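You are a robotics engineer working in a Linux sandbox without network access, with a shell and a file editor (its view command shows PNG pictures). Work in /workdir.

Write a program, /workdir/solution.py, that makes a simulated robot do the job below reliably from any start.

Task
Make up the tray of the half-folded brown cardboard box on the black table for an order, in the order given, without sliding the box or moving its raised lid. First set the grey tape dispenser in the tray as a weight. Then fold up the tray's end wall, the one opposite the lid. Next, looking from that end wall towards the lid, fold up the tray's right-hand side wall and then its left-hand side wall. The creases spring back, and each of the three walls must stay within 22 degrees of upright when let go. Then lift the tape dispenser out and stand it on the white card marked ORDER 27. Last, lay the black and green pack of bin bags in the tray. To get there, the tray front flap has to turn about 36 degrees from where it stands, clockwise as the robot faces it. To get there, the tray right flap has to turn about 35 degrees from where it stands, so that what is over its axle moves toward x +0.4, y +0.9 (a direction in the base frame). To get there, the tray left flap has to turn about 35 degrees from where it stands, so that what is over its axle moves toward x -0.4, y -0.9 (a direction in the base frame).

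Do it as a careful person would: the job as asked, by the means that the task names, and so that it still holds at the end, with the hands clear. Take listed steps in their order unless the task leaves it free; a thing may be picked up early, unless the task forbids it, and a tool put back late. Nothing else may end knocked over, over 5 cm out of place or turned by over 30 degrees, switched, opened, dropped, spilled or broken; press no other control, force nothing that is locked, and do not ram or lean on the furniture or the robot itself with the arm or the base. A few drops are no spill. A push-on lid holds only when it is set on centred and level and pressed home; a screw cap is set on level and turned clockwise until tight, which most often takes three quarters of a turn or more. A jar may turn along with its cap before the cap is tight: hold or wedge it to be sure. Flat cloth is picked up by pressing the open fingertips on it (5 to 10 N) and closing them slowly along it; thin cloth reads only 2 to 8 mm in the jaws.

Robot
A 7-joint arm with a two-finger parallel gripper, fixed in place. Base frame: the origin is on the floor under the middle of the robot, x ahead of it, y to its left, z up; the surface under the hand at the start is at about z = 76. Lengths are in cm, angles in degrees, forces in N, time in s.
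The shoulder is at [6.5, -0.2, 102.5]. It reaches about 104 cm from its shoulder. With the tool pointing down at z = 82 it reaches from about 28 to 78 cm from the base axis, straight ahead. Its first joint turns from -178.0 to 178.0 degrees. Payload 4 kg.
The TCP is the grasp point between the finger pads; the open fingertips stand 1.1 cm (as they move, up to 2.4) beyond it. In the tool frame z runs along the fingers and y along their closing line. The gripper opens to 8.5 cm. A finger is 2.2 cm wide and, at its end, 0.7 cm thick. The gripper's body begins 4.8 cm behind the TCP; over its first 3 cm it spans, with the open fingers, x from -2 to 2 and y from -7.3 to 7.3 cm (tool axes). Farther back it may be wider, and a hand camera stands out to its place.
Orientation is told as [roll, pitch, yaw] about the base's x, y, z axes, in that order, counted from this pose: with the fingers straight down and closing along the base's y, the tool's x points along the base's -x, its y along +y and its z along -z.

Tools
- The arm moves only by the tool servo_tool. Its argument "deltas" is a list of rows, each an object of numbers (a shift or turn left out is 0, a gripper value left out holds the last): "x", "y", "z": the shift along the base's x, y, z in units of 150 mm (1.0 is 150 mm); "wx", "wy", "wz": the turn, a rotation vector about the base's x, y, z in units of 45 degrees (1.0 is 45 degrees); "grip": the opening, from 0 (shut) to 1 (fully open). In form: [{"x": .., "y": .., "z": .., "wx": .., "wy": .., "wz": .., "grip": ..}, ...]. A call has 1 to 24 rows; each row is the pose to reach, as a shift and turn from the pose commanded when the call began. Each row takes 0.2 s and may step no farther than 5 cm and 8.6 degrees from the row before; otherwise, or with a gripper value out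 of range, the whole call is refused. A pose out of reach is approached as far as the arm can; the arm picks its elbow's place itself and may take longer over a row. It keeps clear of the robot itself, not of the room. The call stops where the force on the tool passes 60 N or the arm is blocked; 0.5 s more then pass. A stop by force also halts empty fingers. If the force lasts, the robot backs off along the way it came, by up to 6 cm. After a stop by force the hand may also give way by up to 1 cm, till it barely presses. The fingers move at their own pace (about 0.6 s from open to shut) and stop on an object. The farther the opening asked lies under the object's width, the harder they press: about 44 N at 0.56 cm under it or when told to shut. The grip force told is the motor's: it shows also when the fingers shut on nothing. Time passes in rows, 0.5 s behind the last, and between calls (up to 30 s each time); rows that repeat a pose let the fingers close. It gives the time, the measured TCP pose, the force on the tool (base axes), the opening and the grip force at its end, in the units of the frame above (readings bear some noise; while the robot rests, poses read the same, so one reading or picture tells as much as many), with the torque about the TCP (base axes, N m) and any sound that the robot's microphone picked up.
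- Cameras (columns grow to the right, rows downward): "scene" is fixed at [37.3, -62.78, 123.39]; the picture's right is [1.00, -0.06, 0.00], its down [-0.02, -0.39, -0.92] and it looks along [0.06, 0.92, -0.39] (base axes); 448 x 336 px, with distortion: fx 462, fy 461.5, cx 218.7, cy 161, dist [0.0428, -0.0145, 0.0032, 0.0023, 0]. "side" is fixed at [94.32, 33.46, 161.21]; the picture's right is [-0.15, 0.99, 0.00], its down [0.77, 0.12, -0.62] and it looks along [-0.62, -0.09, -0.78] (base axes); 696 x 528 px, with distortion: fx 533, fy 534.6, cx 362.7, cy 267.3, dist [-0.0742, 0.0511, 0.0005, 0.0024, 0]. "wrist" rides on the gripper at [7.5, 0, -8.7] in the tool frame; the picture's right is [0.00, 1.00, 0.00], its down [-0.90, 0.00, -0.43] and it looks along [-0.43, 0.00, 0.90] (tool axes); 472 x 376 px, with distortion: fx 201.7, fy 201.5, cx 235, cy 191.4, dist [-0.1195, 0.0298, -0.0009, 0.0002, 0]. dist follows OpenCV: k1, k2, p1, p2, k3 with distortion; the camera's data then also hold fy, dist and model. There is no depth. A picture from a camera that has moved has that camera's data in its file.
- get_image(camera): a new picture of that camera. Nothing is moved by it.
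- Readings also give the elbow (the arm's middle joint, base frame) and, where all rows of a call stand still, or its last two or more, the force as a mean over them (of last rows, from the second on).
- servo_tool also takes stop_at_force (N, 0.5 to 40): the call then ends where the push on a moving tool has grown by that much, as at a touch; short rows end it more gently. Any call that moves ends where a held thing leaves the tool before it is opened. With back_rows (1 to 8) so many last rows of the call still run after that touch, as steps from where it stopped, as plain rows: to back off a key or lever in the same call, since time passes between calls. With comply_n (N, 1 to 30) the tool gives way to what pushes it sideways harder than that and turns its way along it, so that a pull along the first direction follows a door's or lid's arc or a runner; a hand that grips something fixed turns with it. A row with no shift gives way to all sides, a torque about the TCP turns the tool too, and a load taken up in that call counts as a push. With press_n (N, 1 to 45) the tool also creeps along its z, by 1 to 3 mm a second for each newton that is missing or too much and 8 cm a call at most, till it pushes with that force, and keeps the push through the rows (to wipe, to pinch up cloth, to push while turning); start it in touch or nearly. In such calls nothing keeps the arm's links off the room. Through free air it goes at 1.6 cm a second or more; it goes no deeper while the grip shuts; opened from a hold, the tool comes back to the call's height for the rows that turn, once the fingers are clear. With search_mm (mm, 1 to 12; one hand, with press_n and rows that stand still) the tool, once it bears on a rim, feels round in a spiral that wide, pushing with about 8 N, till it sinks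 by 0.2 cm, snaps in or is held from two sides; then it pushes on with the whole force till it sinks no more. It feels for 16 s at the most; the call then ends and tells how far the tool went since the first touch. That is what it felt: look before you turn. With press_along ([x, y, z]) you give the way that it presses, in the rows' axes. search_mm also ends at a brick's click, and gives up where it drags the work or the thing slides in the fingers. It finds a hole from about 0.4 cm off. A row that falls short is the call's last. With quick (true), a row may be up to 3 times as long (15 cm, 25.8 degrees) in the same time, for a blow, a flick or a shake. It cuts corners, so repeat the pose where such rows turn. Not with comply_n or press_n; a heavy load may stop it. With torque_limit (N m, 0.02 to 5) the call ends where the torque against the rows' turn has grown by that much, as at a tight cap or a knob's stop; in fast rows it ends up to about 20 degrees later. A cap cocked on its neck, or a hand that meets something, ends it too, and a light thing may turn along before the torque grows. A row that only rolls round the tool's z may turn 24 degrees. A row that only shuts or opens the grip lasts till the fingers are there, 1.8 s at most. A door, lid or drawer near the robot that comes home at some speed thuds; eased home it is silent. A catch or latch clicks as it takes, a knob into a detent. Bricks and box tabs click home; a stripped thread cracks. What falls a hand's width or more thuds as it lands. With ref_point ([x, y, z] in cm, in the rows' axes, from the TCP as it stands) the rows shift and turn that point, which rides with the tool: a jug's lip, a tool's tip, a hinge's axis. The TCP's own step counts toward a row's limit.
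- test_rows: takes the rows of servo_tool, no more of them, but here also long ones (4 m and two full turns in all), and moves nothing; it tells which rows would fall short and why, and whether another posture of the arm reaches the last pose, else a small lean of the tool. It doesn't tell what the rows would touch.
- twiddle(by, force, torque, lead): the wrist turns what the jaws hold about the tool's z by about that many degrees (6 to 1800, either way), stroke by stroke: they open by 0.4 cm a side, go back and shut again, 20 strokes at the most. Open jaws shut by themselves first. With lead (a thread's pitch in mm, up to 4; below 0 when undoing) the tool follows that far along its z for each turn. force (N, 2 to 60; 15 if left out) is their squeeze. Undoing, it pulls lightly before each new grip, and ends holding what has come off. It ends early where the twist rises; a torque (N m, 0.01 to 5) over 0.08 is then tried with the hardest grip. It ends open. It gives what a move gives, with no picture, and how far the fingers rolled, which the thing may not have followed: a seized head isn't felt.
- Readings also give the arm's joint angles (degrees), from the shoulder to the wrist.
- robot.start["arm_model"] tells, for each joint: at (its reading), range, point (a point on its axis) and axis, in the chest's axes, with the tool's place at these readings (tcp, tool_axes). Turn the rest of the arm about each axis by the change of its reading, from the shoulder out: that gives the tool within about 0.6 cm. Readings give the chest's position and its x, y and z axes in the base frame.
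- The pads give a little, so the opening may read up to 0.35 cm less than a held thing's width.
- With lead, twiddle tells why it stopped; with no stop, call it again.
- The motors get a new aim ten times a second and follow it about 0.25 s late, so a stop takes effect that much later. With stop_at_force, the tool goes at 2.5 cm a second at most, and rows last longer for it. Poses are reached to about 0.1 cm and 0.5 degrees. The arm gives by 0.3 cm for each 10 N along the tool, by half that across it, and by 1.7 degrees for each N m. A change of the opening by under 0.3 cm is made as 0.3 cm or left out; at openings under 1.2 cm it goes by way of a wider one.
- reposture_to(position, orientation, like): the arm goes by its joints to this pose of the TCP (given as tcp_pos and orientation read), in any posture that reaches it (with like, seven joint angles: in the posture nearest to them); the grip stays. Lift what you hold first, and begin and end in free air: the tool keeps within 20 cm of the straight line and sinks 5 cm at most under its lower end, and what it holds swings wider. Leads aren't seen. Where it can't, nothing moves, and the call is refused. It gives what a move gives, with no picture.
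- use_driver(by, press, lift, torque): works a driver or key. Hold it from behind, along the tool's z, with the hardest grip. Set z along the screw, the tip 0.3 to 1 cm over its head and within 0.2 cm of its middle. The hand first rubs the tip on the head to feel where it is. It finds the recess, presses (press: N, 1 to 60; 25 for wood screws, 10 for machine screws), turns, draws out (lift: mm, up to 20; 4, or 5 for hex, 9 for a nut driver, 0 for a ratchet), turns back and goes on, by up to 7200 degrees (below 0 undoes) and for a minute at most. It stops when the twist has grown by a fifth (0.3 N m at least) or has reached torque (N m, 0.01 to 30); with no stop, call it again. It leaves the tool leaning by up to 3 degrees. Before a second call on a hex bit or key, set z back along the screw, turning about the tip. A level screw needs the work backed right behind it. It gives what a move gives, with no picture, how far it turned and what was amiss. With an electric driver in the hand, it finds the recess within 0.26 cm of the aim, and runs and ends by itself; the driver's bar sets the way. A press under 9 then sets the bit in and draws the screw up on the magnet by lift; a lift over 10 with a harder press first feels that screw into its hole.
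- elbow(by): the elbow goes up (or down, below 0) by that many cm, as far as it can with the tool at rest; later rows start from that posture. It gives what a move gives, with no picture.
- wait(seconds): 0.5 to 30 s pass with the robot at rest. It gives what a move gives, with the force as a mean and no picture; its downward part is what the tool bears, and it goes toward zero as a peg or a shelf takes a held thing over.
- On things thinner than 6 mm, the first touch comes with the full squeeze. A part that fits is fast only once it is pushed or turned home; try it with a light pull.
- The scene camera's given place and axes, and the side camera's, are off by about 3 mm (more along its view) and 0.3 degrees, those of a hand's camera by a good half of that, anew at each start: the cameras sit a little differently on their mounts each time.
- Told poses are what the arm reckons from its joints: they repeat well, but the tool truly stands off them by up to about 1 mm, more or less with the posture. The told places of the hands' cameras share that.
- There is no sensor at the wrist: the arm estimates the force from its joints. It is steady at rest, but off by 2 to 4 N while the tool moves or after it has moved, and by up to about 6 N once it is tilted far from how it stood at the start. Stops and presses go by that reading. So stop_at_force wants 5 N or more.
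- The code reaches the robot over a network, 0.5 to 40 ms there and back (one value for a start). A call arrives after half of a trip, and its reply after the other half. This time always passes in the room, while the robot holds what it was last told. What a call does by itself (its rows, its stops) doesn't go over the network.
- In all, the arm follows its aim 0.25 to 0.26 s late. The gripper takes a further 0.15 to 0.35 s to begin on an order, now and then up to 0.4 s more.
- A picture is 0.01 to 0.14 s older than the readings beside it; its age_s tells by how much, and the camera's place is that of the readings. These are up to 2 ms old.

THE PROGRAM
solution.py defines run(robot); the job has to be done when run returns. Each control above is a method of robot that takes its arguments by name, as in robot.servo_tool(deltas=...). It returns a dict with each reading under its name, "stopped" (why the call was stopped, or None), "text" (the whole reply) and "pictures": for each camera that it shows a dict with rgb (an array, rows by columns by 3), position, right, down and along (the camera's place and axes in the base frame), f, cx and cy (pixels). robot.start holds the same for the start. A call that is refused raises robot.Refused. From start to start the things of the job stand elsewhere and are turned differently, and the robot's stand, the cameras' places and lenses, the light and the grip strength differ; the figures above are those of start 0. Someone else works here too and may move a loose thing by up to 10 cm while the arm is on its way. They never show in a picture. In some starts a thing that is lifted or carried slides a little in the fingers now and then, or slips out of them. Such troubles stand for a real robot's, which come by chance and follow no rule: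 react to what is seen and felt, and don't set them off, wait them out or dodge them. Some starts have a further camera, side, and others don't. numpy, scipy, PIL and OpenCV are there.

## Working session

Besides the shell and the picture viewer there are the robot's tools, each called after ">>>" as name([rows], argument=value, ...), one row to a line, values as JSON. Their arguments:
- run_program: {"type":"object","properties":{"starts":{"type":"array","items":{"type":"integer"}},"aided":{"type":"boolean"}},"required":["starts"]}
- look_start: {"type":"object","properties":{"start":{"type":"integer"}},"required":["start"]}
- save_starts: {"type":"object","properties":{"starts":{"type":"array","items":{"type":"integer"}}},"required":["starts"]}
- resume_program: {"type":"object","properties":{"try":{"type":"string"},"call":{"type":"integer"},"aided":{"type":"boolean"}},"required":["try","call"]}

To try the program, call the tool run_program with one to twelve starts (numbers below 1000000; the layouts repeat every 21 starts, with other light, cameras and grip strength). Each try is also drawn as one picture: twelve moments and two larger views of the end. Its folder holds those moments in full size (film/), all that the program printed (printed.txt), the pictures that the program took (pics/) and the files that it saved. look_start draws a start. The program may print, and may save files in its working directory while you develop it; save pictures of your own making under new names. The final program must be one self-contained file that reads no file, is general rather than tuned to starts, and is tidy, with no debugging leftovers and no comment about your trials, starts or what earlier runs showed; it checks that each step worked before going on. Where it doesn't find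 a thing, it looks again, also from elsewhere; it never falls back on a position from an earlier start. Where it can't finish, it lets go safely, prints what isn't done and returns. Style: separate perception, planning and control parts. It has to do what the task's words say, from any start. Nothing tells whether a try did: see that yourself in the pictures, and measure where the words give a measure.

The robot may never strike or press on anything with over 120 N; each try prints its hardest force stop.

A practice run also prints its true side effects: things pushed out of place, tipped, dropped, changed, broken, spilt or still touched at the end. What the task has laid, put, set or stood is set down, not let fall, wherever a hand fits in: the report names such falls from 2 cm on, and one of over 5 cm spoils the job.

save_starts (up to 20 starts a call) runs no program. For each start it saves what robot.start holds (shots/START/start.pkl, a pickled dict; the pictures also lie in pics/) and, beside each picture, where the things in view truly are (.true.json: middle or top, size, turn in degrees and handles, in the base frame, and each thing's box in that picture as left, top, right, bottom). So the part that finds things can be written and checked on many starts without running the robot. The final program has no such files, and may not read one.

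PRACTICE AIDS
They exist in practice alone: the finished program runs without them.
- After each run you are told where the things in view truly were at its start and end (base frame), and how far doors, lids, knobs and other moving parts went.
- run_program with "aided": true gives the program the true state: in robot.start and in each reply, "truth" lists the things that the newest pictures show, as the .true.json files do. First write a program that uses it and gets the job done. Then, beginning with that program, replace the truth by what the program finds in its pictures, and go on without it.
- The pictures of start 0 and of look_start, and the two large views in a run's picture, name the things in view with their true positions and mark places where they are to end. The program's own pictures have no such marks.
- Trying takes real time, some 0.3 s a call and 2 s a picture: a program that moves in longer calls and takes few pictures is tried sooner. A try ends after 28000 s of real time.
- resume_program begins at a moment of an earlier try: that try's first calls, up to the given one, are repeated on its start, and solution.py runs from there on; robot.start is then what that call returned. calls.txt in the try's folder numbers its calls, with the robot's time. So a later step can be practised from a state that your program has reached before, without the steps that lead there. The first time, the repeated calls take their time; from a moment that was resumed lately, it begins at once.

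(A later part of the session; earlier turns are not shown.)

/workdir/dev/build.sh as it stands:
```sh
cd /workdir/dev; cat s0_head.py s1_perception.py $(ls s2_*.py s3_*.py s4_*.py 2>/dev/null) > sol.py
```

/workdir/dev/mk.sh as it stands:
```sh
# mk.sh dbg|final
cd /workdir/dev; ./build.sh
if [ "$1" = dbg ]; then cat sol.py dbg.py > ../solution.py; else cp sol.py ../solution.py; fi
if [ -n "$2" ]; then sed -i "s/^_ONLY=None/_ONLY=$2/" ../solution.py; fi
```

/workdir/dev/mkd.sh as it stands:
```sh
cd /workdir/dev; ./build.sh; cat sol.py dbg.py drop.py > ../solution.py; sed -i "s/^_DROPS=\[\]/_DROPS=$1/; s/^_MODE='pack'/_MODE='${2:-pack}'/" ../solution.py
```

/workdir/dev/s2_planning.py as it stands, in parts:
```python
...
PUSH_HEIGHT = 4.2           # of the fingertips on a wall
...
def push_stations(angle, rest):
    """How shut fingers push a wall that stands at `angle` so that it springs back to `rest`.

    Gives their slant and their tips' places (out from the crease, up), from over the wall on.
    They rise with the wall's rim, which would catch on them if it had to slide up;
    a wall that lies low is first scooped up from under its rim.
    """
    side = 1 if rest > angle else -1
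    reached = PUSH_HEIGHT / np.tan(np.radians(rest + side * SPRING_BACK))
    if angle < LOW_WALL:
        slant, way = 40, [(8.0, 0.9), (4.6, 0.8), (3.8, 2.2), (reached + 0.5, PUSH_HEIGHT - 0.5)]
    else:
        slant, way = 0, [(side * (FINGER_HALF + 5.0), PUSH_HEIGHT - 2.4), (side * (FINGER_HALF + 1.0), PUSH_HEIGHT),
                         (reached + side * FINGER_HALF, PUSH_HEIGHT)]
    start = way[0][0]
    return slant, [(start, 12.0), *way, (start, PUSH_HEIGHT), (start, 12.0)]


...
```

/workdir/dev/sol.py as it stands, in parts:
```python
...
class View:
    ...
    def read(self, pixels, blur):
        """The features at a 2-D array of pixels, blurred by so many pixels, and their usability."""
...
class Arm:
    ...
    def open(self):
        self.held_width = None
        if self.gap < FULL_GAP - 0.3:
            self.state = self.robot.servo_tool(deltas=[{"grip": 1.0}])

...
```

```bash
cd /workdir && grep -n "WALL\|MOVED\|flaps" runs/052*/log.txt | cut -c1-220 | head -70
```

```text
18:[343.0 #11]   mv [29.8, 30.6, 80.2, -115.7, 0.0, 0.0] 0.5 8.0 flaps [53.6, 15.3, 54.8, 81.0, 64.0] at [-16.9   0.2   4.2] [-1.1, -1.0, 1.5]
19:[344.6 #12]   mv [33.4, 28.9, 82.6, -115.7, 0.0, 0.0] 1.0  flaps [90.6, 15.3, 54.8, 81.0, 64.0] at [-12.9   0.2   6.5] [-0.2, 0.8, 2.3]
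20:[345.5 #13]   mv [35.1, 28.0, 82.6, -115.7, 0.0, 0.0] 1.0  flaps [111.4, 15.4, 53.5, 81.0, 68.8] at [-11.    0.1   6.5] [-1.2, 0.5, 2.2]
21:[347.2 #14]   mv [29.8, 30.6, 82.6, -115.7, 0.0, 0.0] 1.0  flaps [94.2, 15.4, 53.5, 81.0, 66.2] at [-16.8   0.3   6.5] [0.1, -0.8, -0.4]
22:[349.4 #15]   mv [29.8, 30.6, 90.4, -115.7, 0.0, 0.0] 1.0  flaps [94.2, 15.4, 53.5, 81.0, 66.2] at [-16.8   0.1  14.4] [-1.0, -0.9, -0.5]
25:[353.9 #18] WALL (0, 0) [120.0, 55.0, 55.0] [94.2, 15.4, 53.5]
27:[364.3 #21]   mv [37.5, 20.9, 80.2, -115.0, 0.0, 0.0] 0.5 8.0 flaps [94.2, 15.4, 53.5, 81.0, 66.2] at [-5.7 -5.3  4.1] [0.1, -0.5, 1.5]
28:[365.8 #22]   mv [33.9, 22.6, 82.6, -115.0, 0.0, 0.0] 1.0  flaps [94.2, 15.4, 53.5, 81.0, 66.2] at [-9.8 -5.3  6.6] [0.3, -1.0, 1.0]
29:[366.9 #23]   mv [31.4, 23.7, 82.6, -115.0, 0.0, 0.0] 1.0  flaps [68.0, 15.4, 53.5, 81.0, 66.1] at [-12.4  -5.3   6.4] [0.7, -1.2, 1.9]
30:[368.9 #24]   mv [37.5, 20.9, 82.6, -115.0, 0.0, 0.0] 1.0  flaps [85.6, 15.5, 53.5, 81.0, 66.1] at [-5.8 -5.4  6.5] [-2.1, 0.4, 1.6]
31:[371.0 #25]   mv [37.5, 20.9, 90.4, -115.0, 0.0, 0.0] 1.0  flaps [85.6, 15.5, 53.5, 81.0, 66.1] at [-5.8 -5.3 14.3] [1.3, -1.0, -0.7]
34:[375.7 #28] WALL (0, 0) [86.5, 55.0, 55.0] [85.6, 15.5, 53.5]
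36:[385.4 #31]   mv [37.8, 8.4, 80.2, -25.1, 0.0, 0.0] 0.5 8.0 flaps [85.6, 15.5, 53.5, 81.0, 66.1] at [ -0.2 -16.5   4.1] [-0.7, -1.5, 1.2]
37:[386.9 #32]   mv [39.5, 12.1, 82.6, -25.1, 0.0, 0.0] 1.0  flaps [85.6, 15.5, 53.5, 81.0, 66.1] at [ -0.3 -12.5   6.6] [-1.1, -0.6, -0.2]
38:[388.0 #33]   mv [40.4, 14.1, 82.6, -25.1, 0.0, 0.0] 1.0  flaps [85.6, 15.5, 53.5, 81.0, 66.1] at [ -0.2 -10.3   6.4] [-1.7, 0.4, 0.4]
39:[390.0 #34]   mv [37.8, 8.4, 82.6, -25.1, 0.0, 0.0] 1.0  flaps [85.6, 15.5, 53.5, 81.0, 66.1] at [ -0.2 -16.5   6.5] [-0.5, 0.6, -0.7]
40:[392.1 #35]   mv [37.8, 8.4, 90.4, -25.1, 0.0, 0.0] 1.0  flaps [85.6, 15.5, 53.5, 81.0, 66.1] at [ -0.2 -16.5  14.4] [-0.2, -0.9, 1.3]
43:[395.2 #38] WALL (0, 1) [87.5, 48.0, 55.0] [85.6, 15.5, 53.5]
45:[408.8 #42]   mv [36.3, 5.3, 78.7, -205.1, -40.0, 0.0] 0.5 8.0 flaps [85.6, 15.5, 53.5, 81.0, 66.1] at [ -0.3 -20.    2.5] [-0.4, 0.9, 0.3]
46:[410.1 #43] MOVED half-f [45.  23.3 76.1] -> [45.5 24.3 76.1] -26.0 0 tcp [37.69, 8.39, 78.73]
47:[410.1 #43] MOVED tape d [44.2 23.8 79.8] -> [44.7 24.8 79.8] -25.0 0 tcp [37.69, 8.39, 78.73]
48:[410.1 #43]   mv [37.7, 8.4, 78.6, -205.1, -40.0, 0.0] 1.0  flaps [85.7, 16.4, 53.5, 81.0, 66.0] at [ -0.  -17.7   2.6] [-2.1, -3.2, 1.3]
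49:[411.1 #44]   mv [38.0, 9.1, 80.0, -205.1, -40.0, 0.0] 1.0  flaps [85.7, 31.3, 53.5, 81.0, 66.0] at [ -0.3 -17.1   3.9] [-1.9, -3.2, 2.4]
50:[412.2 #45] MOVED half-f [45.5 24.3 76.1] -> [45.8 24.8 76.1] -25.0 0 tcp [38.86, 10.72, 81.62]
51:[412.2 #45] MOVED tape d [44.7 24.8 79.8] -> [45.  25.3 79.8] -25.0 0 tcp [38.86, 10.72, 81.62]
52:[412.2 #45]   mv [38.8, 10.7, 81.5, -205.1, -40.0, 0.0] 1.0  flaps [85.8, 53.8, 53.6, 81.0, 65.9] at [ -0.3 -15.7   5.5] [-0.5, -2.9, 1.9]
53:[413.9 #46]   mv [36.3, 5.3, 82.0, -205.1, -40.0, 0.0] 1.0  flaps [85.8, 35.7, 53.6, 81.0, 65.9] at [ -0.5 -21.6   5.8] [0.0, 1.7, -0.2]
54:[416.1 #47]   mv [36.3, 5.3, 89.8, -205.1, -40.0, 0.0] 1.0  flaps [85.8, 35.7, 53.6, 81.0, 65.9] at [ -0.4 -21.7  13.8] [-0.2, -1.8, -1.2]
56:[426.1 #51]   mv [37.7, 8.5, 80.2, -205.1, 0.0, 0.0] 0.5 8.0 flaps [85.8, 35.7, 53.6, 81.0, 65.9] at [ -0.4 -18.1   4.1] [-0.2, 0.7, 2.0]
57:[427.7 #52]   mv [39.4, 12.1, 82.6, -205.1, 0.0, 0.0] 1.0  flaps [85.8, 54.1, 53.6, 81.0, 65.9] at [ -0.4 -14.4   6.8] [-4.2, -6.5, 6.7]
58:[428.8 #53]   mv [40.4, 14.2, 82.6, -205.1, 0.0, 0.0] 1.0  flaps [85.9, 88.0, 53.6, 86.6, 65.8] at [ -0.3 -11.4   7.5] [-5.1, -0.9, 27.4]
59:[430.8 #54]   mv [37.7, 8.5, 82.6, -205.1, 0.0, 0.0] 1.0  flaps [86.0, 59.7, 53.6, 83.2, 65.8] at [ -0.4 -18.4   5.3] [0.2, -1.0, -0.2]
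60:[433.3 #55]   mv [37.7, 8.5, 90.4, -205.1, 0.0, 0.0] 1.0  flaps [86.0, 59.7, 53.6, 83.2, 65.8] at [ -0.3 -18.3  14.3] [-0.7, 0.8, 0.6]
63:[441.1 #59] WALL (0, 1) [89.0, 65.0, 55.0] [86.0, 59.7, 53.6]
65:[449.7 #62]   mv [38.2, 9.9, 80.2, -25.6, 0.0, 0.0] 0.5 8.0 flaps [86.0, 59.7, 53.6, 83.2, 65.8] at [ -0.6 -16.9   4.1] [1.9, 0.1, 1.7]
66:[451.3 #63]   mv [39.9, 13.5, 82.6, -25.6, 0.0, 0.0] 1.0  flaps [86.0, 81.1, 53.6, 83.2, 65.7] at [ -0.5 -12.9   6.6] [-1.4, -2.2, 2.1]
67:[452.4 #64]   mv [40.9, 15.6, 82.6, -25.6, 0.0, 0.0] 1.0  flaps [81.8, 105.8, 53.7, 145.7, 65.7] at [ -0.5 -10.5   6.5] [-1.4, -2.3, -0.4]
68:[454.3 #65]   mv [38.2, 9.9, 82.6, -25.6, 0.0, 0.0] 1.0  flaps [85.6, 88.2, 53.7, 128.1, 65.6] at [ -0.6 -16.8   6.5] [0.6, -0.7, 1.3]
69:[456.5 #66]   mv [38.2, 9.9, 90.4, -25.6, 0.0, 0.0] 1.0  flaps [85.6, 88.2, 53.7, 128.1, 65.6] at [ -0.6 -16.9  14.4] [0.8, -0.3, -0.1]
72:[459.6 #69] WALL (0, 1) [88.0, 91.0, 55.0] [85.6, 88.2, 53.7]
74:[469.9 #72]   mv [52.6, 39.9, 80.2, -25.4, 0.0, 0.0] 0.5 8.0 flaps [85.6, 88.2, 53.7, 128.1, 65.6] at [-0.3 16.4  4. ] [0.3, 0.3, 1.2]
75:[471.4 #73]   mv [50.8, 36.2, 82.6, -25.4, 0.0, 0.0] 1.0  flaps [85.3, 88.1, 84.1, 128.1, 82.9] at [-0.2 12.5  6.6] [0.4, -0.1, 1.3]
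76:[472.6 #74]   mv [49.9, 34.3, 82.6, -25.4, 0.0, 0.0] 1.0  flaps [81.4, 88.1, 109.5, 128.0, 151.2] at [-0.3 10.1  6.5] [-0.4, 1.2, 0.5]
77:[474.5 #75]   mv [52.6, 39.9, 82.6, -25.4, 0.0, 0.0] 1.0  flaps [85.6, 88.0, 92.1, 127.9, 133.8] at [-0.2 16.5  6.5] [-0.7, -0.2, -0.5]
78:[476.6 #76]   mv [52.6, 39.9, 90.4, -25.4, 0.0, 0.0] 1.0  flaps [85.6, 88.0, 92.1, 127.9, 133.8] at [-0.2 16.4 14.3] [0.4, 0.0, -0.9]
81:[479.9 #79] WALL (0, 2) [88.5, 91.5, 89.0] [85.6, 88.0, 92.1]
84:[481.4 #81] WALL (0,) [88.5, 91.0, 89.0] [85.6, 88.0, 92.1]
111:[520.4 #103] WALL (0,) [89.0, 92.5, 88.0] [85.7, 87.9, 92.0]
136:[561.7 #125] WALL (0,) [88.5, 92.0, 88.0] [85.8, 87.8, 91.8]
```

```bash
cd /workdir && for r in runs/04[1-9]*; do echo == $r; grep -n "STATE\|WALL\|MOVED half" $r/log.txt | cut -c1-190 | grep -B1 -A3 "walls \[[0-3]\?[0-9]\.[0-9]," | head -14; done
```

```text
== runs/041_start168
== runs/042_start168
== runs/043_start168
31:[260.6 #24] STATE DROPPED (-7.3, 5.2, -22) pack [-9.6  4.9  2.7] yaw -18 tilt 2 walls [0.0, 87.8, 88.2] disp [20.6, 41.9, 79.8] 46.0 0 box [44.5, 23.4, 76.1] -25.0
59:[314.6 #49] WALL (0,) [45.0, 87.5, 87.0] [18.9, 87.6, 88.0]
62:[327.6 #53] MOVED half-f [44.6 23.3 76.1] -> [45.2 23.2 76.1] -25.0 0 tcp [25.72, 26.15, 78.66]
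65:[328.6 #54] MOVED half-f [45.2 23.2 76.1] -> [45.4 23.1 76.1] -24.0 0 tcp [26.57, 25.8, 80.01]
--
97:[394.7 #87] STATE END pack [0.2 0.2 2.7] yaw 0 tilt 2 walls [81.4, 87.3, 87.6] disp [20.6, 41.9, 79.8] 46.0 0 box [45.7, 23.0, 76.1] -24.0
111:[419.1 #102] STATE DROPPED (-10.9, 7.8, -33) pack [-14.2   5.6   2.7] yaw -20 tilt 2 walls [0.0, 87.2, 87.5] disp [20.6, 41.9, 79.8] 46.0 0 box [45.7, 23.0, 76.1] -24.0
126:[453.6 #117] MOVED half-f [45.7 23.  76.1] -> [38.6 19.3 76.1] -46.0 0 tcp [32.75, 36.49, 79.46]
127:[455.3 #118] MOVED half-f [38.6 19.3 76.1] -> [38.9 19.6 80.1] -44.0 19 tcp [32.47, 36.15, 87.49]
130:[456.4 #119] MOVED half-f [38.9 19.6 80.1] -> [43.1 17.2 80.6] -39.0 16 tcp [35.25, 33.15, 87.64]
== runs/044_start168
48:[290.0 #40] STATE DROPPED (-10.9, 7.8, -33) pack [-13.3   2.6   2.6] yaw -17 tilt 117 walls [0.0, 87.8, 88.2] disp [20.6, 41.9, 79.8] 46.0 0 box [44.6, 23.4, 76.1] -25.0
100:[379.2 #89] WALL (0,) [45.0, 87.5, 87.5] [16.8, 87.2, 87.6]
103:[395.2 #93] MOVED half-f [44.6 23.3 76.1] -> [45.2 23.2 76.1] -24.0 0 tcp [25.82, 26.06, 78.69]
106:[396.2 #94] MOVED half-f [45.2 23.2 76.1] -> [45.4 23.1 76.1] -24.0 0 tcp [26.6, 25.79, 80.07]
== runs/045_start168
275:[667.4 #241] STATE END pack [0.3 0.  2.7] yaw 1 tilt 2 walls [80.4, 86.8, 87.1] disp [-29.2   5.3   3.7] 62 0 box [44.7, 23.3, 76.1] -25.0
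290:[691.0 #256] STATE DROPPED (-8, 7, 20) pack [-8.7  5.6  2.6] yaw 18 tilt 56 walls [0.2, 86.7, 83.8] disp [-29.2   5.3   3.7] 62 0 box [44.7, 23.3, 76.1] -25.0
328:[759.4 #292] WALL (0,) [45.0, 86.0, 85.0] [17.0, 86.5, 84.1]
331:[772.6 #296] MOVED half-f [44.6 23.3 76.1] -> [45.3 23.2 76.1] -25.0 0 tcp [25.91, 26.38, 78.65]
335:[774.7 #298] MOVED half-f [45.3 23.2 76.1] -> [45.8 22.9 76.1] -24.0 0 tcp [28.24, 25.06, 81.53]
== runs/046_start168
== runs/047_start168
== runs/048_start168
== runs/049_start168
```

```bash
cd /workdir && python3 - <<'E'
p='dev/s2_planning.py'; s=open(p).read()
s=s.replace('''        slant, way = 40, [(8.0, 0.9), (4.6, 0.8), (3.8, 2.2), (reached + 0.5, PUSH_HEIGHT - 0.5)]
''','''        slant, way = 40, [(8.0, 0.8), (5.3, 0.7), (4.5, 2.3), (3.2, 3.7), (reached + 0.4, PUSH_HEIGHT)]
''')
open(p,'w').write(s)
p='dev/dbg.py'; s=open(p).read()
open(p,'w').write(s)
E
bash dev/mk.sh dbg "[2,3,4,5]"; sed -n 96,112p runs/044*/log.txt | cut -c1-200; sed -n 1,3p runs/044*/calls.txt; sed -n 175,182p runs/044*/calls.txt
```

```text
[375.5 #87] p24 pack of b 0.79 err -0.0 -0.0 -1 roll 0 tilt 2 h 22 1.4s
[375.5 #87] p24 box 0.38 err 1.9 0.1 -0 h 22 0.8s
[379.2 #88]   mv [45.3, 23.2, 97.8, -25.0, 0.0, 0.0] 4.0  j [35, 23, 7, 90, -3, 67, 128]
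[379.2 #89] p25 box 0.45 err -0.3 0.1 0 h 22 0.8s
[379.2 #89] WALL (0,) [45.0, 87.5, 87.5] [16.8, 87.2, 87.6]
[387.1 #90]   mv [22.8, 27.5, 89.8, -114.9, 40.0, 0.0] 4.0  j [66, 32, -36, 120, 52, 74, -71]
[393.9 #92]   mv [22.8, 27.5, 78.7, -114.9, 40.0, 0.0] 0.5 8.0 flaps [16.8, 87.2, 87.6, 118.0, 115.7] at [-21.4  -5.4   2.6] [0.6, 0.2, 0.3]
[395.2 #93] MOVED half-f [44.6 23.3 76.1] -> [45.2 23.2 76.1] -24.0 0 tcp [25.82, 26.06, 78.69]
[395.2 #93] MOVED roll o [45.9 23.8 78.8] -> [46.4 23.6 78.8] -25.0 2 tcp [25.82, 26.06, 78.69]
[395.2 #93]   mv [25.9, 26.1, 78.6, -114.9, 40.0, 0.0] 1.0  flaps [16.4, 87.2, 87.5, 118.0, 115.8] at [-18.9  -5.3   2.6] [-1.9, -1.5, 0.0]
[396.2 #94] MOVED half-f [45.2 23.2 76.1] -> [45.4 23.1 76.1] -24.0 0 tcp [26.6, 25.79, 80.07]
[396.2 #94]   mv [26.6, 25.8, 80.0, -114.9, 40.0, 0.0] 1.0  flaps [31.7, 87.1, 87.5, 118.0, 115.8] at [-18.3  -5.2   4. ] [-3.0, 0.0, 0.4]
[397.3 #95] MOVED half-f [45.4 23.1 76.1] -> [45.8 23.  76.1] -24.0 0 tcp [28.21, 24.97, 81.5]
[397.3 #95] MOVED roll o [46.4 23.6 78.8] -> [47.1 23.4 78.8] -24.0 2 tcp [28.21, 24.97, 81.5]
[397.3 #95]   mv [28.2, 25.0, 81.5, -114.9, 40.0, 0.0] 1.0  flaps [51.4, 87.1, 87.5, 117.9, 115.8] at [-16.9  -5.4   5.4] [0.3, -0.2, 0.4]
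[399.1 #96]   mv [22.8, 27.5, 82.0, -114.9, 40.0, 0.0] 1.0  flaps [32.5, 87.1, 87.4, 117.9, 115.9] at [-22.9  -5.2   5.9] [0.3, -1.4, 0.7]
[401.2 #97]   mv [22.8, 27.5, 89.8, -114.9, 40.0, 0.0] 1.0  flaps [32.5, 87.1, 87.4, 117.9, 115.9] at [-22.8  -5.2  13.8] [1.6, 0.0, -0.4]
1 1.6 s servo_tool
2 9.5 s reposture_to
3 10.2 s servo_tool
175 373.4 s servo_tool
176 375.5 s servo_tool
177 375.6 s get_image
178 379.2 s servo_tool
179 379.3 s get_image
180 387.1 s servo_tool
181 388.8 s servo_tool
182 393.9 s servo_tool
```

>>> resume_program(try="050_start168", call=143, aided=true)

```text
start 168: the program ran to its end; ended at 446 s after 64 calls; force stops 0; side effects: none; picture: runs/053_start168/film.png
truly, at the start (base frame, cm): tape dispenser middle [64.3, -0.7, 79.6], turned 45.0 degrees; half-folded box middle [44.5, 23.3, 76.1], turned -25.0 degrees; tray front flap middle [32.5, 29.0, 78.4], turned to 54.0 degrees (shut 90.0, open 0.0); tray right flap middle [38.9, 12.5, 78.4], turned to 55.0 degrees (shut 90.0, open 0.0); tray left flap middle [49.3, 34.6, 78.4], turned to 55.0 degrees (shut 90.0, open 0.0); order card middle [20.5, 41.7, 76.1], turned 45.0 degrees; roll of bin bags middle [22.7, 62.2, 78.6], turned 45.0 degrees; lid right corner tab middle [55.9, 6.0, 100.7], turned to 85.4 degrees (shut 85.0, open 0.0); lid right flap middle [54.6, 5.1, 88.5], turned to 73.0 degrees (shut 73.0, open 0.0); lid front flap middle [61.2, 15.6, 100.0], turned to 74.0 degrees (shut 74.0, open 0.0); lid right back tab middle [52.6, 5.5, 77.6], turned to 87.7 degrees (shut 88.0, open 0.0); lid top flap middle [62.3, 15.1, 87.4], turned to 82.0 degrees (shut 82.0, open 0.0); cardboard scrap middle [77.1, -16.1, 76.1], turned -45.0 degrees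; cardboard disc middle [80.3, -11.1, 76.1], turned -45.0 degrees; lid back flap middle [57.9, 17.1, 76.1], turned to -0.0 degrees (shut 98.0, open 0.0); cardboard disc middle [80.8, -9.2, 76.1], turned -45.0 degrees
truly, at the end (base frame, cm): tape dispenser middle [44.6, 24.6, 79.8], turned -25.0 degrees; half-folded box middle [45.4, 24.1, 76.1], turned -25.0 degrees; tray front flap middle [34.4, 29.3, 78.8], turned to 79.1 degrees (shut 90.0, open 0.0); tray right flap middle [40.2, 14.4, 78.8], turned to 81.3 degrees (shut 90.0, open 0.0); tray left flap middle [49.4, 33.9, 78.9], turned to 90.9 degrees (shut 90.0, open 0.0); order card middle [20.5, 41.7, 76.1], turned 45.0 degrees; roll of bin bags middle [22.7, 62.2, 78.6], turned 45.0 degrees; lid front flap middle [62.0, 16.3, 100.0], turned to 74.0 degrees (shut 74.0, open 0.0); lid right corner tab middle [56.6, 6.7, 100.7], turned to 85.4 degrees (shut 85.0, open 0.0); lid left corner tab middle [65.9, 26.5, 100.7], turned to 85.4 degrees (shut 85.0, open 0.0); lid right flap middle [55.3, 5.8, 88.5], turned to 73.0 degrees (shut 73.0, open 0.0); lid top flap middle [63.1, 15.8, 87.4], turned to 82.0 degrees (shut 82.0, open 0.0); tray right corner tab middle [31.4, 19.8, 79.8], turned to 107.3 degrees (shut 90.0, open 0.0); lid left flap middle [65.8, 28.0, 88.5], turned to 73.0 degrees (shut 73.0, open 0.0); tray left corner tab middle [39.5, 37.3, 79.7], turned to 123.3 degrees (shut 90.0, open 0.0); lid right back tab middle [53.4, 6.3, 77.6], turned to 87.7 degrees (shut 88.0, open 0.0)
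truly, parts that move: tray front flap turns from 90 (shut) to 0 (open) degrees: 54 at the start, 53.6 to 101.2 on the way, 79.1 at the end; tray right flap turns from 90 (shut) to 0 (open) degrees: 55 at the start, 15.3 to 99.1 on the way, 81.3 at the end; tray left flap turns from 90 (shut) to 0 (open) degrees: 55 at the start, 54.7 to 108.5 on the way, 90.9 at the end; lid right corner tab turns from 85 (shut) to 0 (open) degrees: 85.4 at the start, 85.4 to 85.4 on the way, 85.4 at the end; lid right flap turns from 73 (shut) to 0 (open) degrees: 73 at the start, 73 to 73 on the way, 73 at the end; lid front flap turns from 74 (shut) to 0 (open) degrees: 74 at the start, 74 to 74 on the way, 74 at the end; lid right back tab turns from 88 (shut) to 0 (open) degrees: 87.7 at the start, 87.7 to 87.7 on the way, 87.7 at the end; lid top flap turns from 82 (shut) to 0 (open) degrees: 82 at the start, 82 to 82 on the way, 82 at the end
Done.
```

```bash
cd /workdir && grep -n "WALL\|MOVED\|flaps" runs/053*/log.txt | cut -c1-220 | sed -n 12,50p
```

```text
34:[371.3 #28] WALL (0, 1) [86.0, 45.5, 55.0] [84.0, 15.4, 54.8]
36:[385.0 #32]   mv [36.3, 5.3, 78.6, -205.0, -40.0, 0.0] 0.5 8.0 flaps [84.0, 15.4, 54.8, 81.0, 64.0] at [ -0.3 -19.9   2.5] [0.1, 0.4, 1.1]
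37:[386.1 #33] MOVED half-f [45.  23.3 76.1] -> [45.1 23.5 76.1] -25.0 0 tcp [37.35, 7.51, 78.61]
38:[386.1 #33]   mv [37.4, 7.8, 78.5, -205.0, -40.0, 0.0] 1.0  flaps [84.0, 15.4, 54.8, 81.0, 64.0] at [ -0.3 -17.8   2.5] [-2.5, -2.6, 1.4]
39:[387.1 #34] MOVED half-f [45.1 23.5 76.1] -> [45.3 23.8 76.1] -25.0 0 tcp [37.79, 8.49, 80.18]
40:[387.1 #34] MOVED tape d [44.2 23.8 79.8] -> [44.5 24.3 79.8] -25.0 0 tcp [37.79, 8.49, 80.18]
41:[387.1 #34]   mv [37.8, 8.5, 80.1, -205.0, -40.0, 0.0] 1.0  flaps [83.9, 33.1, 54.8, 81.0, 64.0] at [ -0.3 -17.    4.1] [-3.0, -4.9, 0.9]
42:[388.0 #35] MOVED half-f [45.3 23.8 76.1] -> [45.4 24.1 76.1] -25.0 0 tcp [38.36, 9.86, 81.52]
43:[388.0 #35]   mv [38.3, 9.7, 81.5, -205.0, -40.0, 0.0] 1.0  flaps [83.9, 51.8, 54.8, 81.0, 64.0] at [ -0.4 -15.9   5.4] [-1.1, 0.4, 0.0]
44:[388.9 #36]   mv [38.9, 10.8, 82.0, -205.0, -40.0, 0.0] 1.0  flaps [83.8, 63.1, 54.8, 81.0, 64.0] at [ -0.3 -15.    6. ] [-3.9, -3.5, 5.1]
45:[390.7 #37]   mv [36.3, 5.3, 82.0, -205.0, -40.0, 0.0] 1.0  flaps [83.8, 44.8, 54.8, 81.0, 64.0] at [ -0.2 -20.8   5.8] [-0.5, 0.4, 0.2]
46:[392.8 #38]   mv [36.3, 5.3, 89.8, -205.0, -40.0, 0.0] 1.0  flaps [83.8, 44.8, 54.8, 81.0, 64.0] at [ -0.3 -20.8  13.8] [0.9, 1.0, -0.2]
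48:[403.6 #42]   mv [37.8, 8.5, 80.2, -205.0, 0.0, 0.0] 0.5 8.0 flaps [83.8, 44.8, 54.8, 81.0, 64.0] at [ -0.4 -17.4   4.1] [-0.9, -0.4, 2.4]
49:[405.1 #43]   mv [39.5, 12.1, 82.6, -205.0, 0.0, 0.0] 1.0  flaps [83.7, 76.1, 54.8, 81.0, 64.0] at [ -0.3 -13.3   6.6] [-1.3, -1.1, 1.0]
50:[406.3 #44]   mv [40.5, 14.2, 82.6, -205.0, 0.0, 0.0] 1.0  flaps [81.0, 99.1, 54.7, 125.1, 64.0] at [ -0.3 -11.1   6.5] [-1.7, -2.1, -0.2]
51:[408.2 #45]   mv [37.8, 8.5, 82.6, -205.0, 0.0, 0.0] 1.0  flaps [79.9, 81.4, 54.7, 107.4, 64.0] at [ -0.3 -17.4   6.5] [-0.5, 0.3, 0.6]
52:[410.3 #46]   mv [37.8, 8.5, 90.4, -205.0, 0.0, 0.0] 1.0  flaps [79.9, 81.4, 54.7, 107.4, 64.0] at [ -0.3 -17.4  14.3] [0.0, 0.4, 0.6]
55:[417.8 #50] WALL (0, 1) [83.0, 84.5, 55.0] [79.9, 81.4, 54.7]
57:[428.0 #53]   mv [52.0, 39.2, 80.2, -25.1, 0.0, 0.0] 0.5 8.0 flaps [79.9, 81.4, 54.7, 107.4, 64.0] at [-0.4 16.4  4. ] [0.0, -0.1, 1.9]
58:[429.5 #54]   mv [50.3, 35.6, 82.6, -25.1, 0.0, 0.0] 1.0  flaps [79.0, 81.4, 83.8, 107.4, 82.0] at [-0.4 12.6  6.6] [0.5, 1.3, 0.3]
59:[430.7 #55]   mv [49.4, 33.6, 82.6, -25.1, 0.0, 0.0] 1.0  flaps [77.5, 81.3, 108.5, 107.3, 141.0] at [-0.4 10.2  6.5] [0.5, -0.2, -0.7]
60:[432.6 #56]   mv [52.0, 39.2, 82.6, -25.1, 0.0, 0.0] 1.0  flaps [79.1, 81.3, 90.9, 107.3, 123.3] at [-0.4 16.4  6.4] [-1.2, -0.8, 0.3]
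61:[434.8 #57]   mv [52.0, 39.2, 90.4, -25.1, 0.0, 0.0] 1.0  flaps [79.1, 81.3, 90.9, 107.3, 123.3] at [-0.4 16.5 14.4] [-0.1, 0.6, -0.1]
64:[438.0 #60] WALL (0, 2) [80.5, 84.5, 85.5] [79.1, 81.3, 90.9]
67:[439.5 #62] WALL (0,) [80.5, 84.5, 85.5] [79.1, 81.3, 90.9]
```

```bash
cd /workdir && sed -i 's/\[(8.0, 0.8), (5.3, 0.7), (4.5, 2.3), (3.2, 3.7), (reached + 0.4, PUSH_HEIGHT)\]/[(8.0, 0.8), (5.6, 0.7), (5.0, 2.3), (3.8, 3.7), (reached + 0.5, PUSH_HEIGHT)]/' dev/s2_planning.py && grep -n "slant, way = 40" dev/s2_planning.py; bash dev/mk.sh dbg "[9]"
```

```text
280:        slant, way = 40, [(8.0, 0.8), (5.6, 0.7), (5.0, 2.3), (3.8, 3.7), (reached + 0.5, PUSH_HEIGHT)]
```

>>> resume_program(try="044_start168", call=179, aided=true)

```text
start 168: the program ran to its end; ended at 749 s after 172 calls; force stops 0; side effects: bags was dropped, not set down; roll of bin bags was let fall 8 cm into its place; picture: runs/054_start168/film.png
truly, at the start (base frame, cm): tape dispenser middle [64.3, -0.7, 79.6], turned 45.0 degrees; half-folded box middle [44.5, 23.3, 76.1], turned -25.0 degrees; tray front flap middle [32.5, 29.0, 78.4], turned to 54.0 degrees (shut 90.0, open 0.0); tray right flap middle [38.9, 12.5, 78.4], turned to 55.0 degrees (shut 90.0, open 0.0); tray left flap middle [49.3, 34.6, 78.4], turned to 55.0 degrees (shut 90.0, open 0.0); order card middle [20.5, 41.7, 76.1], turned 45.0 degrees; roll of bin bags middle [22.7, 62.2, 78.6], turned 45.0 degrees; lid right corner tab middle [55.9, 6.0, 100.7], turned to 85.4 degrees (shut 85.0, open 0.0); lid right flap middle [54.6, 5.1, 88.5], turned to 73.0 degrees (shut 73.0, open 0.0); lid front flap middle [61.2, 15.6, 100.0], turned to 74.0 degrees (shut 74.0, open 0.0); lid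 right back tab middle [52.6, 5.5, 77.6], turned to 87.7 degrees (shut 88.0, open 0.0); lid top flap middle [62.3, 15.1, 87.4], turned to 82.0 degrees (shut 82.0, open 0.0); cardboard scrap middle [77.1, -16.1, 76.1], turned -45.0 degrees; cardboard disc middle [80.3, -11.1, 76.1], turned -45.0 degrees; lid back flap middle [57.9, 17.1, 76.1], turned to -0.0 degrees (shut 98.0, open 0.0); cardboard disc middle [80.8, -9.2, 76.1], turned -45.0 degrees
truly, at the end (base frame, cm): tape dispenser middle [20.6, 41.9, 79.8], turned 46.0 degrees; half-folded box middle [44.6, 23.4, 76.1], turned -25.0 degrees; tray front flap middle [31.5, 29.5, 76.1], turned to 0.0 degrees (shut 90.0, open 0.0); tray right flap middle [39.6, 13.8, 78.9], turned to 87.2 degrees (shut 90.0, open 0.0); tray left flap middle [48.6, 33.3, 78.9], turned to 87.5 degrees (shut 90.0, open 0.0); order card middle [20.5, 41.8, 76.1], turned 45.0 degrees; roll of bin bags middle [33.8, 34.1, 78.8], turned -36.0 degrees; lid front flap middle [61.2, 15.6, 100.0], turned to 74.0 degrees (shut 74.0, open 0.0); lid right corner tab middle [55.9, 6.1, 100.7], turned to 85.4 degrees (shut 85.0, open 0.0); lid left corner tab middle [65.1, 25.8, 100.7], turned to 85.4 degrees (shut 85.0, open 0.0); lid right flap middle [54.6, 5.1, 88.5], turned to 73.0 degrees (shut 73.0, open 0.0); lid top flap middle [62.3, 15.1, 87.4], turned to 82.0 degrees (shut 82.0, open 0.0); lid left flap middle [65.0, 27.4, 88.5], turned to 73.0 degrees (shut 73.0, open 0.0); tray right corner tab middle [26.9, 21.1, 77.5], turned to 118.5 degrees (shut 90.0, open 0.0); tray left corner tab middle [35.0, 38.5, 77.6], turned to 112.2 degrees (shut 90.0, open 0.0); lid right back tab middle [52.7, 5.6, 77.6], turned to 87.7 degrees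 (shut 88.0, open 0.0)
truly, parts that move: tray front flap turns from 90 (shut) to 0 (open) degrees: 54 at the start, -0.5 to 79.3 on the way, 0 at the end; tray right flap turns from 90 (shut) to 0 (open) degrees: 55 at the start, 55 to 87.8 on the way, 87.2 at the end; tray left flap turns from 90 (shut) to 0 (open) degrees: 55 at the start, 55 to 88.2 on the way, 87.5 at the end; lid right corner tab turns from 85 (shut) to 0 (open) degrees: 85.4 at the start, 85.4 to 85.4 on the way, 85.4 at the end; lid right flap turns from 73 (shut) to 0 (open) degrees: 73 at the start, 73 to 73 on the way, 73 at the end; lid front flap turns from 74 (shut) to 0 (open) degrees: 74 at the start, 74 to 74 on the way, 74 at the end; lid right back tab turns from 88 (shut) to 0 (open) degrees: 87.7 at the start, 87.7 to 87.7 on the way, 87.7 at the end; lid top flap turns from 82 (shut) to 0 (open) degrees: 82 at the start, 82 to 82 on the way, 82 at the end
Stopped, because the end wall does not stay upright.
Not done: see that the walls are still up.
```

```bash
cd /workdir && grep -n "WALL\|MOVED\|flaps" runs/054*/log.txt | cut -c1-220 | head -40
```

```text
19:[413.7 #10] WALL (0,) [20.0, 88.5, 74.5] [0.0, 87.2, 87.5]
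21:[428.2 #13]   mv [23.3, 26.7, 78.6, -115.2, 40.0, 0.0] 0.5 8.0 flaps [0.0, 87.2, 87.5, 118.5, 112.2] at [-20.7  -6.    2.5] [-0.8, -0.9, 1.1]
22:[429.3 #14]   mv [25.5, 25.7, 78.5, -115.2, 40.0, 0.0] 1.0  flaps [0.0, 87.2, 87.5, 118.5, 112.2] at [-18.3  -6.    2.4] [0.6, -1.6, 0.5]
23:[430.2 #15]   mv [26.0, 25.5, 80.1, -115.2, 40.0, 0.0] 1.0  flaps [0.0, 87.2, 87.5, 118.5, 112.2] at [-17.7  -6.    4. ] [-1.3, -1.1, 0.2]
24:[431.2 #16]   mv [27.1, 24.9, 81.5, -115.2, 40.0, 0.0] 1.0  flaps [0.0, 87.2, 87.5, 118.5, 112.2] at [-16.6  -6.    5.4] [-0.3, 1.3, -1.4]
25:[432.1 #17]   mv [28.6, 24.2, 82.0, -115.2, 40.0, 0.0] 1.0  flaps [0.0, 87.2, 87.5, 118.5, 112.2] at [-14.7  -6.    6. ] [0.3, -0.5, -1.0]
26:[434.0 #18]   mv [23.3, 26.7, 82.0, -115.2, 40.0, 0.0] 1.0  flaps [0.0, 87.2, 87.5, 118.5, 112.2] at [-20.8  -6.    5.9] [-0.7, -0.3, 0.0]
27:[436.3 #19]   mv [23.3, 26.7, 89.8, -115.2, 40.0, 0.0] 1.0  flaps [0.0, 87.2, 87.5, 118.5, 112.2] at [-20.7  -5.9  13.8] [-0.5, -0.9, 0.6]
29:[446.8 #23]   mv [28.8, 30.2, 80.2, -115.2, 0.0, 0.0] 0.5 8.0 flaps [0.0, 87.2, 87.5, 118.5, 112.2] at [-17.2  -0.5   4.1] [0.2, 0.2, 0.3]
30:[448.3 #24]   mv [32.4, 28.5, 82.6, -115.2, 0.0, 0.0] 1.0  flaps [0.0, 87.2, 87.5, 118.5, 112.2] at [-13.2  -0.5   6.5] [-0.6, 0.5, 1.4]
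31:[449.2 #25]   mv [34.1, 27.7, 82.6, -115.2, 0.0, 0.0] 1.0  flaps [0.0, 87.2, 87.5, 118.5, 112.2] at [-11.4  -0.6   6.5] [-0.6, 1.9, 1.5]
32:[451.0 #26]   mv [28.8, 30.2, 82.6, -115.2, 0.0, 0.0] 1.0  flaps [0.0, 87.2, 87.5, 118.5, 112.2] at [-17.2  -0.5   6.5] [0.2, -0.9, 1.5]
33:[453.9 #27]   mv [28.8, 30.2, 90.4, -115.2, 0.0, 0.0] 1.0  flaps [0.0, 87.2, 87.5, 118.5, 112.2] at [-17.1  -0.6  14.2] [1.4, -0.3, 1.5]
36:[458.3 #30] WALL (0, 0) [20.0, 89.0, 75.5] [0.0, 87.2, 87.5]
38:[469.6 #33]   mv [23.2, 26.6, 78.6, -114.7, 40.0, 0.0] 0.5 8.0 flaps [0.0, 87.2, 87.5, 118.5, 112.2] at [-20.7  -6.2   2.4] [0.1, -0.5, 0.0]
39:[470.7 #34]   mv [25.4, 25.6, 78.5, -114.7, 40.0, 0.0] 1.0  flaps [0.0, 87.2, 87.5, 118.5, 112.2] at [-18.4  -6.3   2.5] [-0.5, -0.3, -0.3]
40:[471.6 #35]   mv [25.9, 25.3, 80.1, -114.7, 40.0, 0.0] 1.0  flaps [0.0, 87.2, 87.5, 118.5, 112.2] at [-17.7  -6.1   4.1] [-1.4, -0.7, -0.3]
41:[472.6 #36]   mv [27.0, 24.8, 81.5, -114.7, 40.0, 0.0] 1.0  flaps [0.0, 87.2, 87.5, 118.5, 112.2] at [-16.6  -6.2   5.4] [1.1, -0.9, -0.2]
42:[473.5 #37]   mv [28.6, 24.1, 82.0, -114.7, 40.0, 0.0] 1.0  flaps [0.0, 87.2, 87.5, 118.5, 112.2] at [-14.7  -6.2   5.9] [0.5, -0.2, 1.9]
43:[475.4 #38]   mv [23.2, 26.6, 82.0, -114.7, 40.0, 0.0] 1.0  flaps [0.0, 87.2, 87.5, 118.5, 112.2] at [-20.8  -6.2   6. ] [-0.1, -0.8, 1.5]
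44:[477.5 #39]   mv [23.2, 26.6, 89.8, -114.7, 40.0, 0.0] 1.0  flaps [0.0, 87.2, 87.5, 118.5, 112.2] at [-20.7  -6.1  13.7] [-0.3, -1.8, -0.2]
46:[487.1 #43]   mv [28.7, 30.1, 80.2, -114.7, 0.0, 0.0] 0.5 8.0 flaps [0.0, 87.2, 87.5, 118.5, 112.2] at [-17.3  -0.7   4.1] [1.2, 0.8, 0.1]
47:[488.7 #44]   mv [32.3, 28.4, 82.6, -114.7, 0.0, 0.0] 1.0  flaps [0.0, 87.2, 87.5, 118.5, 112.2] at [-13.3  -0.7   6.6] [-1.9, -0.5, 1.4]
48:[489.6 #45]   mv [34.1, 27.6, 82.6, -114.7, 0.0, 0.0] 1.0  flaps [0.0, 87.2, 87.5, 118.5, 112.2] at [-11.3  -0.6   6.5] [-1.9, -0.9, 0.5]
49:[491.4 #46]   mv [28.7, 30.1, 82.6, -114.7, 0.0, 0.0] 1.0  flaps [0.0, 87.2, 87.5, 118.5, 112.2] at [-17.3  -0.7   6.4] [0.1, 0.9, 0.6]
50:[493.5 #47]   mv [28.7, 30.1, 90.4, -114.7, 0.0, 0.0] 1.0  flaps [0.0, 87.2, 87.5, 118.5, 112.2] at [-17.2  -0.7  14.4] [0.1, 1.0, -0.1]
53:[498.0 #50] WALL (0, 0) [20.0, 89.5, 75.0] [0.0, 87.2, 87.5]
55:[510.1 #53]   mv [23.1, 26.5, 78.6, -114.4, 40.0, 0.0] 0.5 8.0 flaps [0.0, 87.2, 87.5, 118.5, 112.2] at [-20.8  -6.3   2.5] [0.9, 0.2, 2.1]
56:[511.3 #54]   mv [25.3, 25.5, 78.5, -114.4, 40.0, 0.0] 1.0  flaps [0.0, 87.2, 87.5, 118.5, 112.2] at [-18.4  -6.2   2.5] [-0.1, -1.1, 0.3]
57:[512.2 #55]   mv [25.8, 25.3, 80.1, -114.4, 40.0, 0.0] 1.0  flaps [0.0, 87.2, 87.5, 118.5, 112.2] at [-17.9  -6.2   4.1] [0.4, -1.0, -0.6]
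58:[513.1 #56]   mv [26.9, 24.8, 81.5, -114.4, 40.0, 0.0] 1.0  flaps [0.0, 87.2, 87.5, 118.5, 112.2] at [-16.5  -6.3   5.4] [-0.5, -0.9, 0.6]
59:[514.1 #57]   mv [28.5, 24.0, 82.0, -114.4, 40.0, 0.0] 1.0  flaps [0.0, 87.2, 87.5, 118.5, 112.2] at [-14.9  -6.2   5.9] [-0.9, -2.4, -0.1]
60:[515.8 #58]   mv [23.1, 26.5, 82.0, -114.4, 40.0, 0.0] 1.0  flaps [0.0, 87.2, 87.5, 118.5, 112.2] at [-20.8  -6.4   6. ] [0.8, -1.3, 2.3]
61:[518.0 #59]   mv [23.1, 26.5, 89.8, -114.4, 40.0, 0.0] 1.0  flaps [0.0, 87.2, 87.5, 118.5, 112.2] at [-20.8  -6.3  13.7] [1.3, -0.6, -0.7]
63:[527.7 #63]   mv [28.5, 30.1, 80.2, -114.4, 0.0, 0.0] 0.5 8.0 flaps [0.0, 87.2, 87.5, 118.5, 112.2] at [-17.5  -0.8   4. ] [0.2, 0.7, 1.2]
64:[529.2 #64]   mv [32.2, 28.4, 82.6, -114.4, 0.0, 0.0] 1.0  flaps [0.0, 87.2, 87.5, 118.5, 112.2] at [-13.3  -0.7   6.5] [-0.1, 0.2, -0.3]
65:[530.1 #65]   mv [34.0, 27.6, 82.6, -114.4, 0.0, 0.0] 1.0  flaps [0.0, 87.2, 87.5, 118.5, 112.2] at [-11.5  -0.7   6.5] [-0.9, 0.7, 1.1]
66:[531.9 #66]   mv [28.5, 30.1, 82.6, -114.4, 0.0, 0.0] 1.0  flaps [0.0, 87.2, 87.5, 118.5, 112.2] at [-17.3  -0.8   6.6] [-0.8, -1.8, 1.3]
67:[534.0 #67]   mv [28.5, 30.1, 90.4, -114.4, 0.0, 0.0] 1.0  flaps [0.0, 87.2, 87.5, 118.5, 112.2] at [-17.4  -0.7  14.3] [-0.9, -0.9, -0.6]
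70:[538.5 #70] WALL (0, 0) [20.0, 89.5, 75.0] [0.0, 87.2, 87.5]
```

```bash
cd /workdir && bash dev/mkd.sh "[(-7.3,5.2,-22),(-8,7,20),(-10,0,90)]" pack
```

```text
(no output)
```

>>> resume_program(try="040_start168", call=90, aided=true)

```text
start 168: the program ran to its end; ended at 865 s after 318 calls; force stops 0; side effects: none; picture: runs/055_start168/film.png
truly, at the start (base frame, cm): tape dispenser middle [64.3, -0.7, 79.6], turned 45.0 degrees; half-folded box middle [44.5, 23.3, 76.1], turned -25.0 degrees; tray front flap middle [32.5, 29.0, 78.4], turned to 54.0 degrees (shut 90.0, open 0.0); tray right flap middle [38.9, 12.5, 78.4], turned to 55.0 degrees (shut 90.0, open 0.0); tray left flap middle [49.3, 34.6, 78.4], turned to 55.0 degrees (shut 90.0, open 0.0); order card middle [20.5, 41.7, 76.1], turned 45.0 degrees; roll of bin bags middle [22.7, 62.2, 78.6], turned 45.0 degrees; lid right corner tab middle [55.9, 6.0, 100.7], turned to 85.4 degrees (shut 85.0, open 0.0); lid right flap middle [54.6, 5.1, 88.5], turned to 73.0 degrees (shut 73.0, open 0.0); lid front flap middle [61.2, 15.6, 100.0], turned to 74.0 degrees (shut 74.0, open 0.0); lid right back tab middle [52.6, 5.5, 77.6], turned to 87.7 degrees (shut 88.0, open 0.0); lid top flap middle [62.3, 15.1, 87.4], turned to 82.0 degrees (shut 82.0, open 0.0); cardboard scrap middle [77.1, -16.1, 76.1], turned -45.0 degrees; cardboard disc middle [80.3, -11.1, 76.1], turned -45.0 degrees; lid back flap middle [57.9, 17.1, 76.1], turned to -0.0 degrees (shut 98.0, open 0.0); cardboard disc middle [80.8, -9.2, 76.1], turned -45.0 degrees
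truly, at the end (base frame, cm): tape dispenser middle [20.6, 41.9, 79.8], turned 46.0 degrees; half-folded box middle [44.4, 23.5, 76.1], turned -25.0 degrees; tray front flap middle [33.3, 28.8, 78.8], turned to 76.1 degrees (shut 90.0, open 0.0); tray right flap middle [39.4, 13.9, 78.9], turned to 84.7 degrees (shut 90.0, open 0.0); tray left flap middle [48.6, 33.5, 78.9], turned to 85.1 degrees (shut 90.0, open 0.0); order card middle [20.5, 41.8, 76.1], turned 45.0 degrees; roll of bin bags middle [45.4, 24.2, 78.8], turned 157.0 degrees; lid front flap middle [61.1, 15.7, 100.0], turned to 74.0 degrees (shut 74.0, open 0.0); lid right corner tab middle [55.7, 6.2, 100.7], turned to 85.4 degrees (shut 85.0, open 0.0); lid left corner tab middle [65.0, 25.9, 100.7], turned to 85.4 degrees (shut 85.0, open 0.0); lid right flap middle [54.4, 5.2, 88.5], turned to 73.0 degrees (shut 73.0, open 0.0); lid top flap middle [62.1, 15.2, 87.4], turned to 82.0 degrees (shut 82.0, open 0.0); lid left flap middle [64.9, 27.4, 88.5], turned to 73.0 degrees (shut 73.0, open 0.0); tray right corner tab middle [30.3, 19.5, 79.8], turned to 115.6 degrees (shut 90.0, open 0.0); tray left corner tab middle [38.4, 36.9, 79.8], turned to 118.8 degrees (shut 90.0, open 0.0); lid back flap middle [57.8, 17.2, 76.1], turned to -0.0 degrees (shut 98.0, open 0.0)
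truly, parts that move: tray front flap turns from 90 (shut) to 0 (open) degrees: 54 at the start, 0 to 105.1 on the way, 76.1 at the end; tray right flap turns from 90 (shut) to 0 (open) degrees: 55 at the start, 55 to 87.8 on the way, 84.7 at the end; tray left flap turns from 90 (shut) to 0 (open) degrees: 55 at the start, 55 to 88.2 on the way, 85.1 at the end; lid right corner tab turns from 85 (shut) to 0 (open) degrees: 85.4 at the start, 85.4 to 85.4 on the way, 85.4 at the end; lid right flap turns from 73 (shut) to 0 (open) degrees: 73 at the start, 73 to 73 on the way, 73 at the end; lid front flap turns from 74 (shut) to 0 (open) degrees: 74 at the start, 74 to 74 on the way, 74 at the end; lid right back tab turns from 88 (shut) to 0 (open) degrees: 87.7 at the start, 87.7 to 87.7 on the way, 87.7 at the end; lid top flap turns from 82 (shut) to 0 (open) degrees: 82 at the start, 82 to 82 on the way, 82 at the end
Trying again: test drop.
Trying again: the thing slipped out of the fingers.
Trying again: test drop.
Trying again: the hand met something.
Trying again: the hand met something.
Trying again: the hand met something.
Trying again: the hand met something.
Trying again: the hand met something.
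Trying again: test drop.
Done.
```

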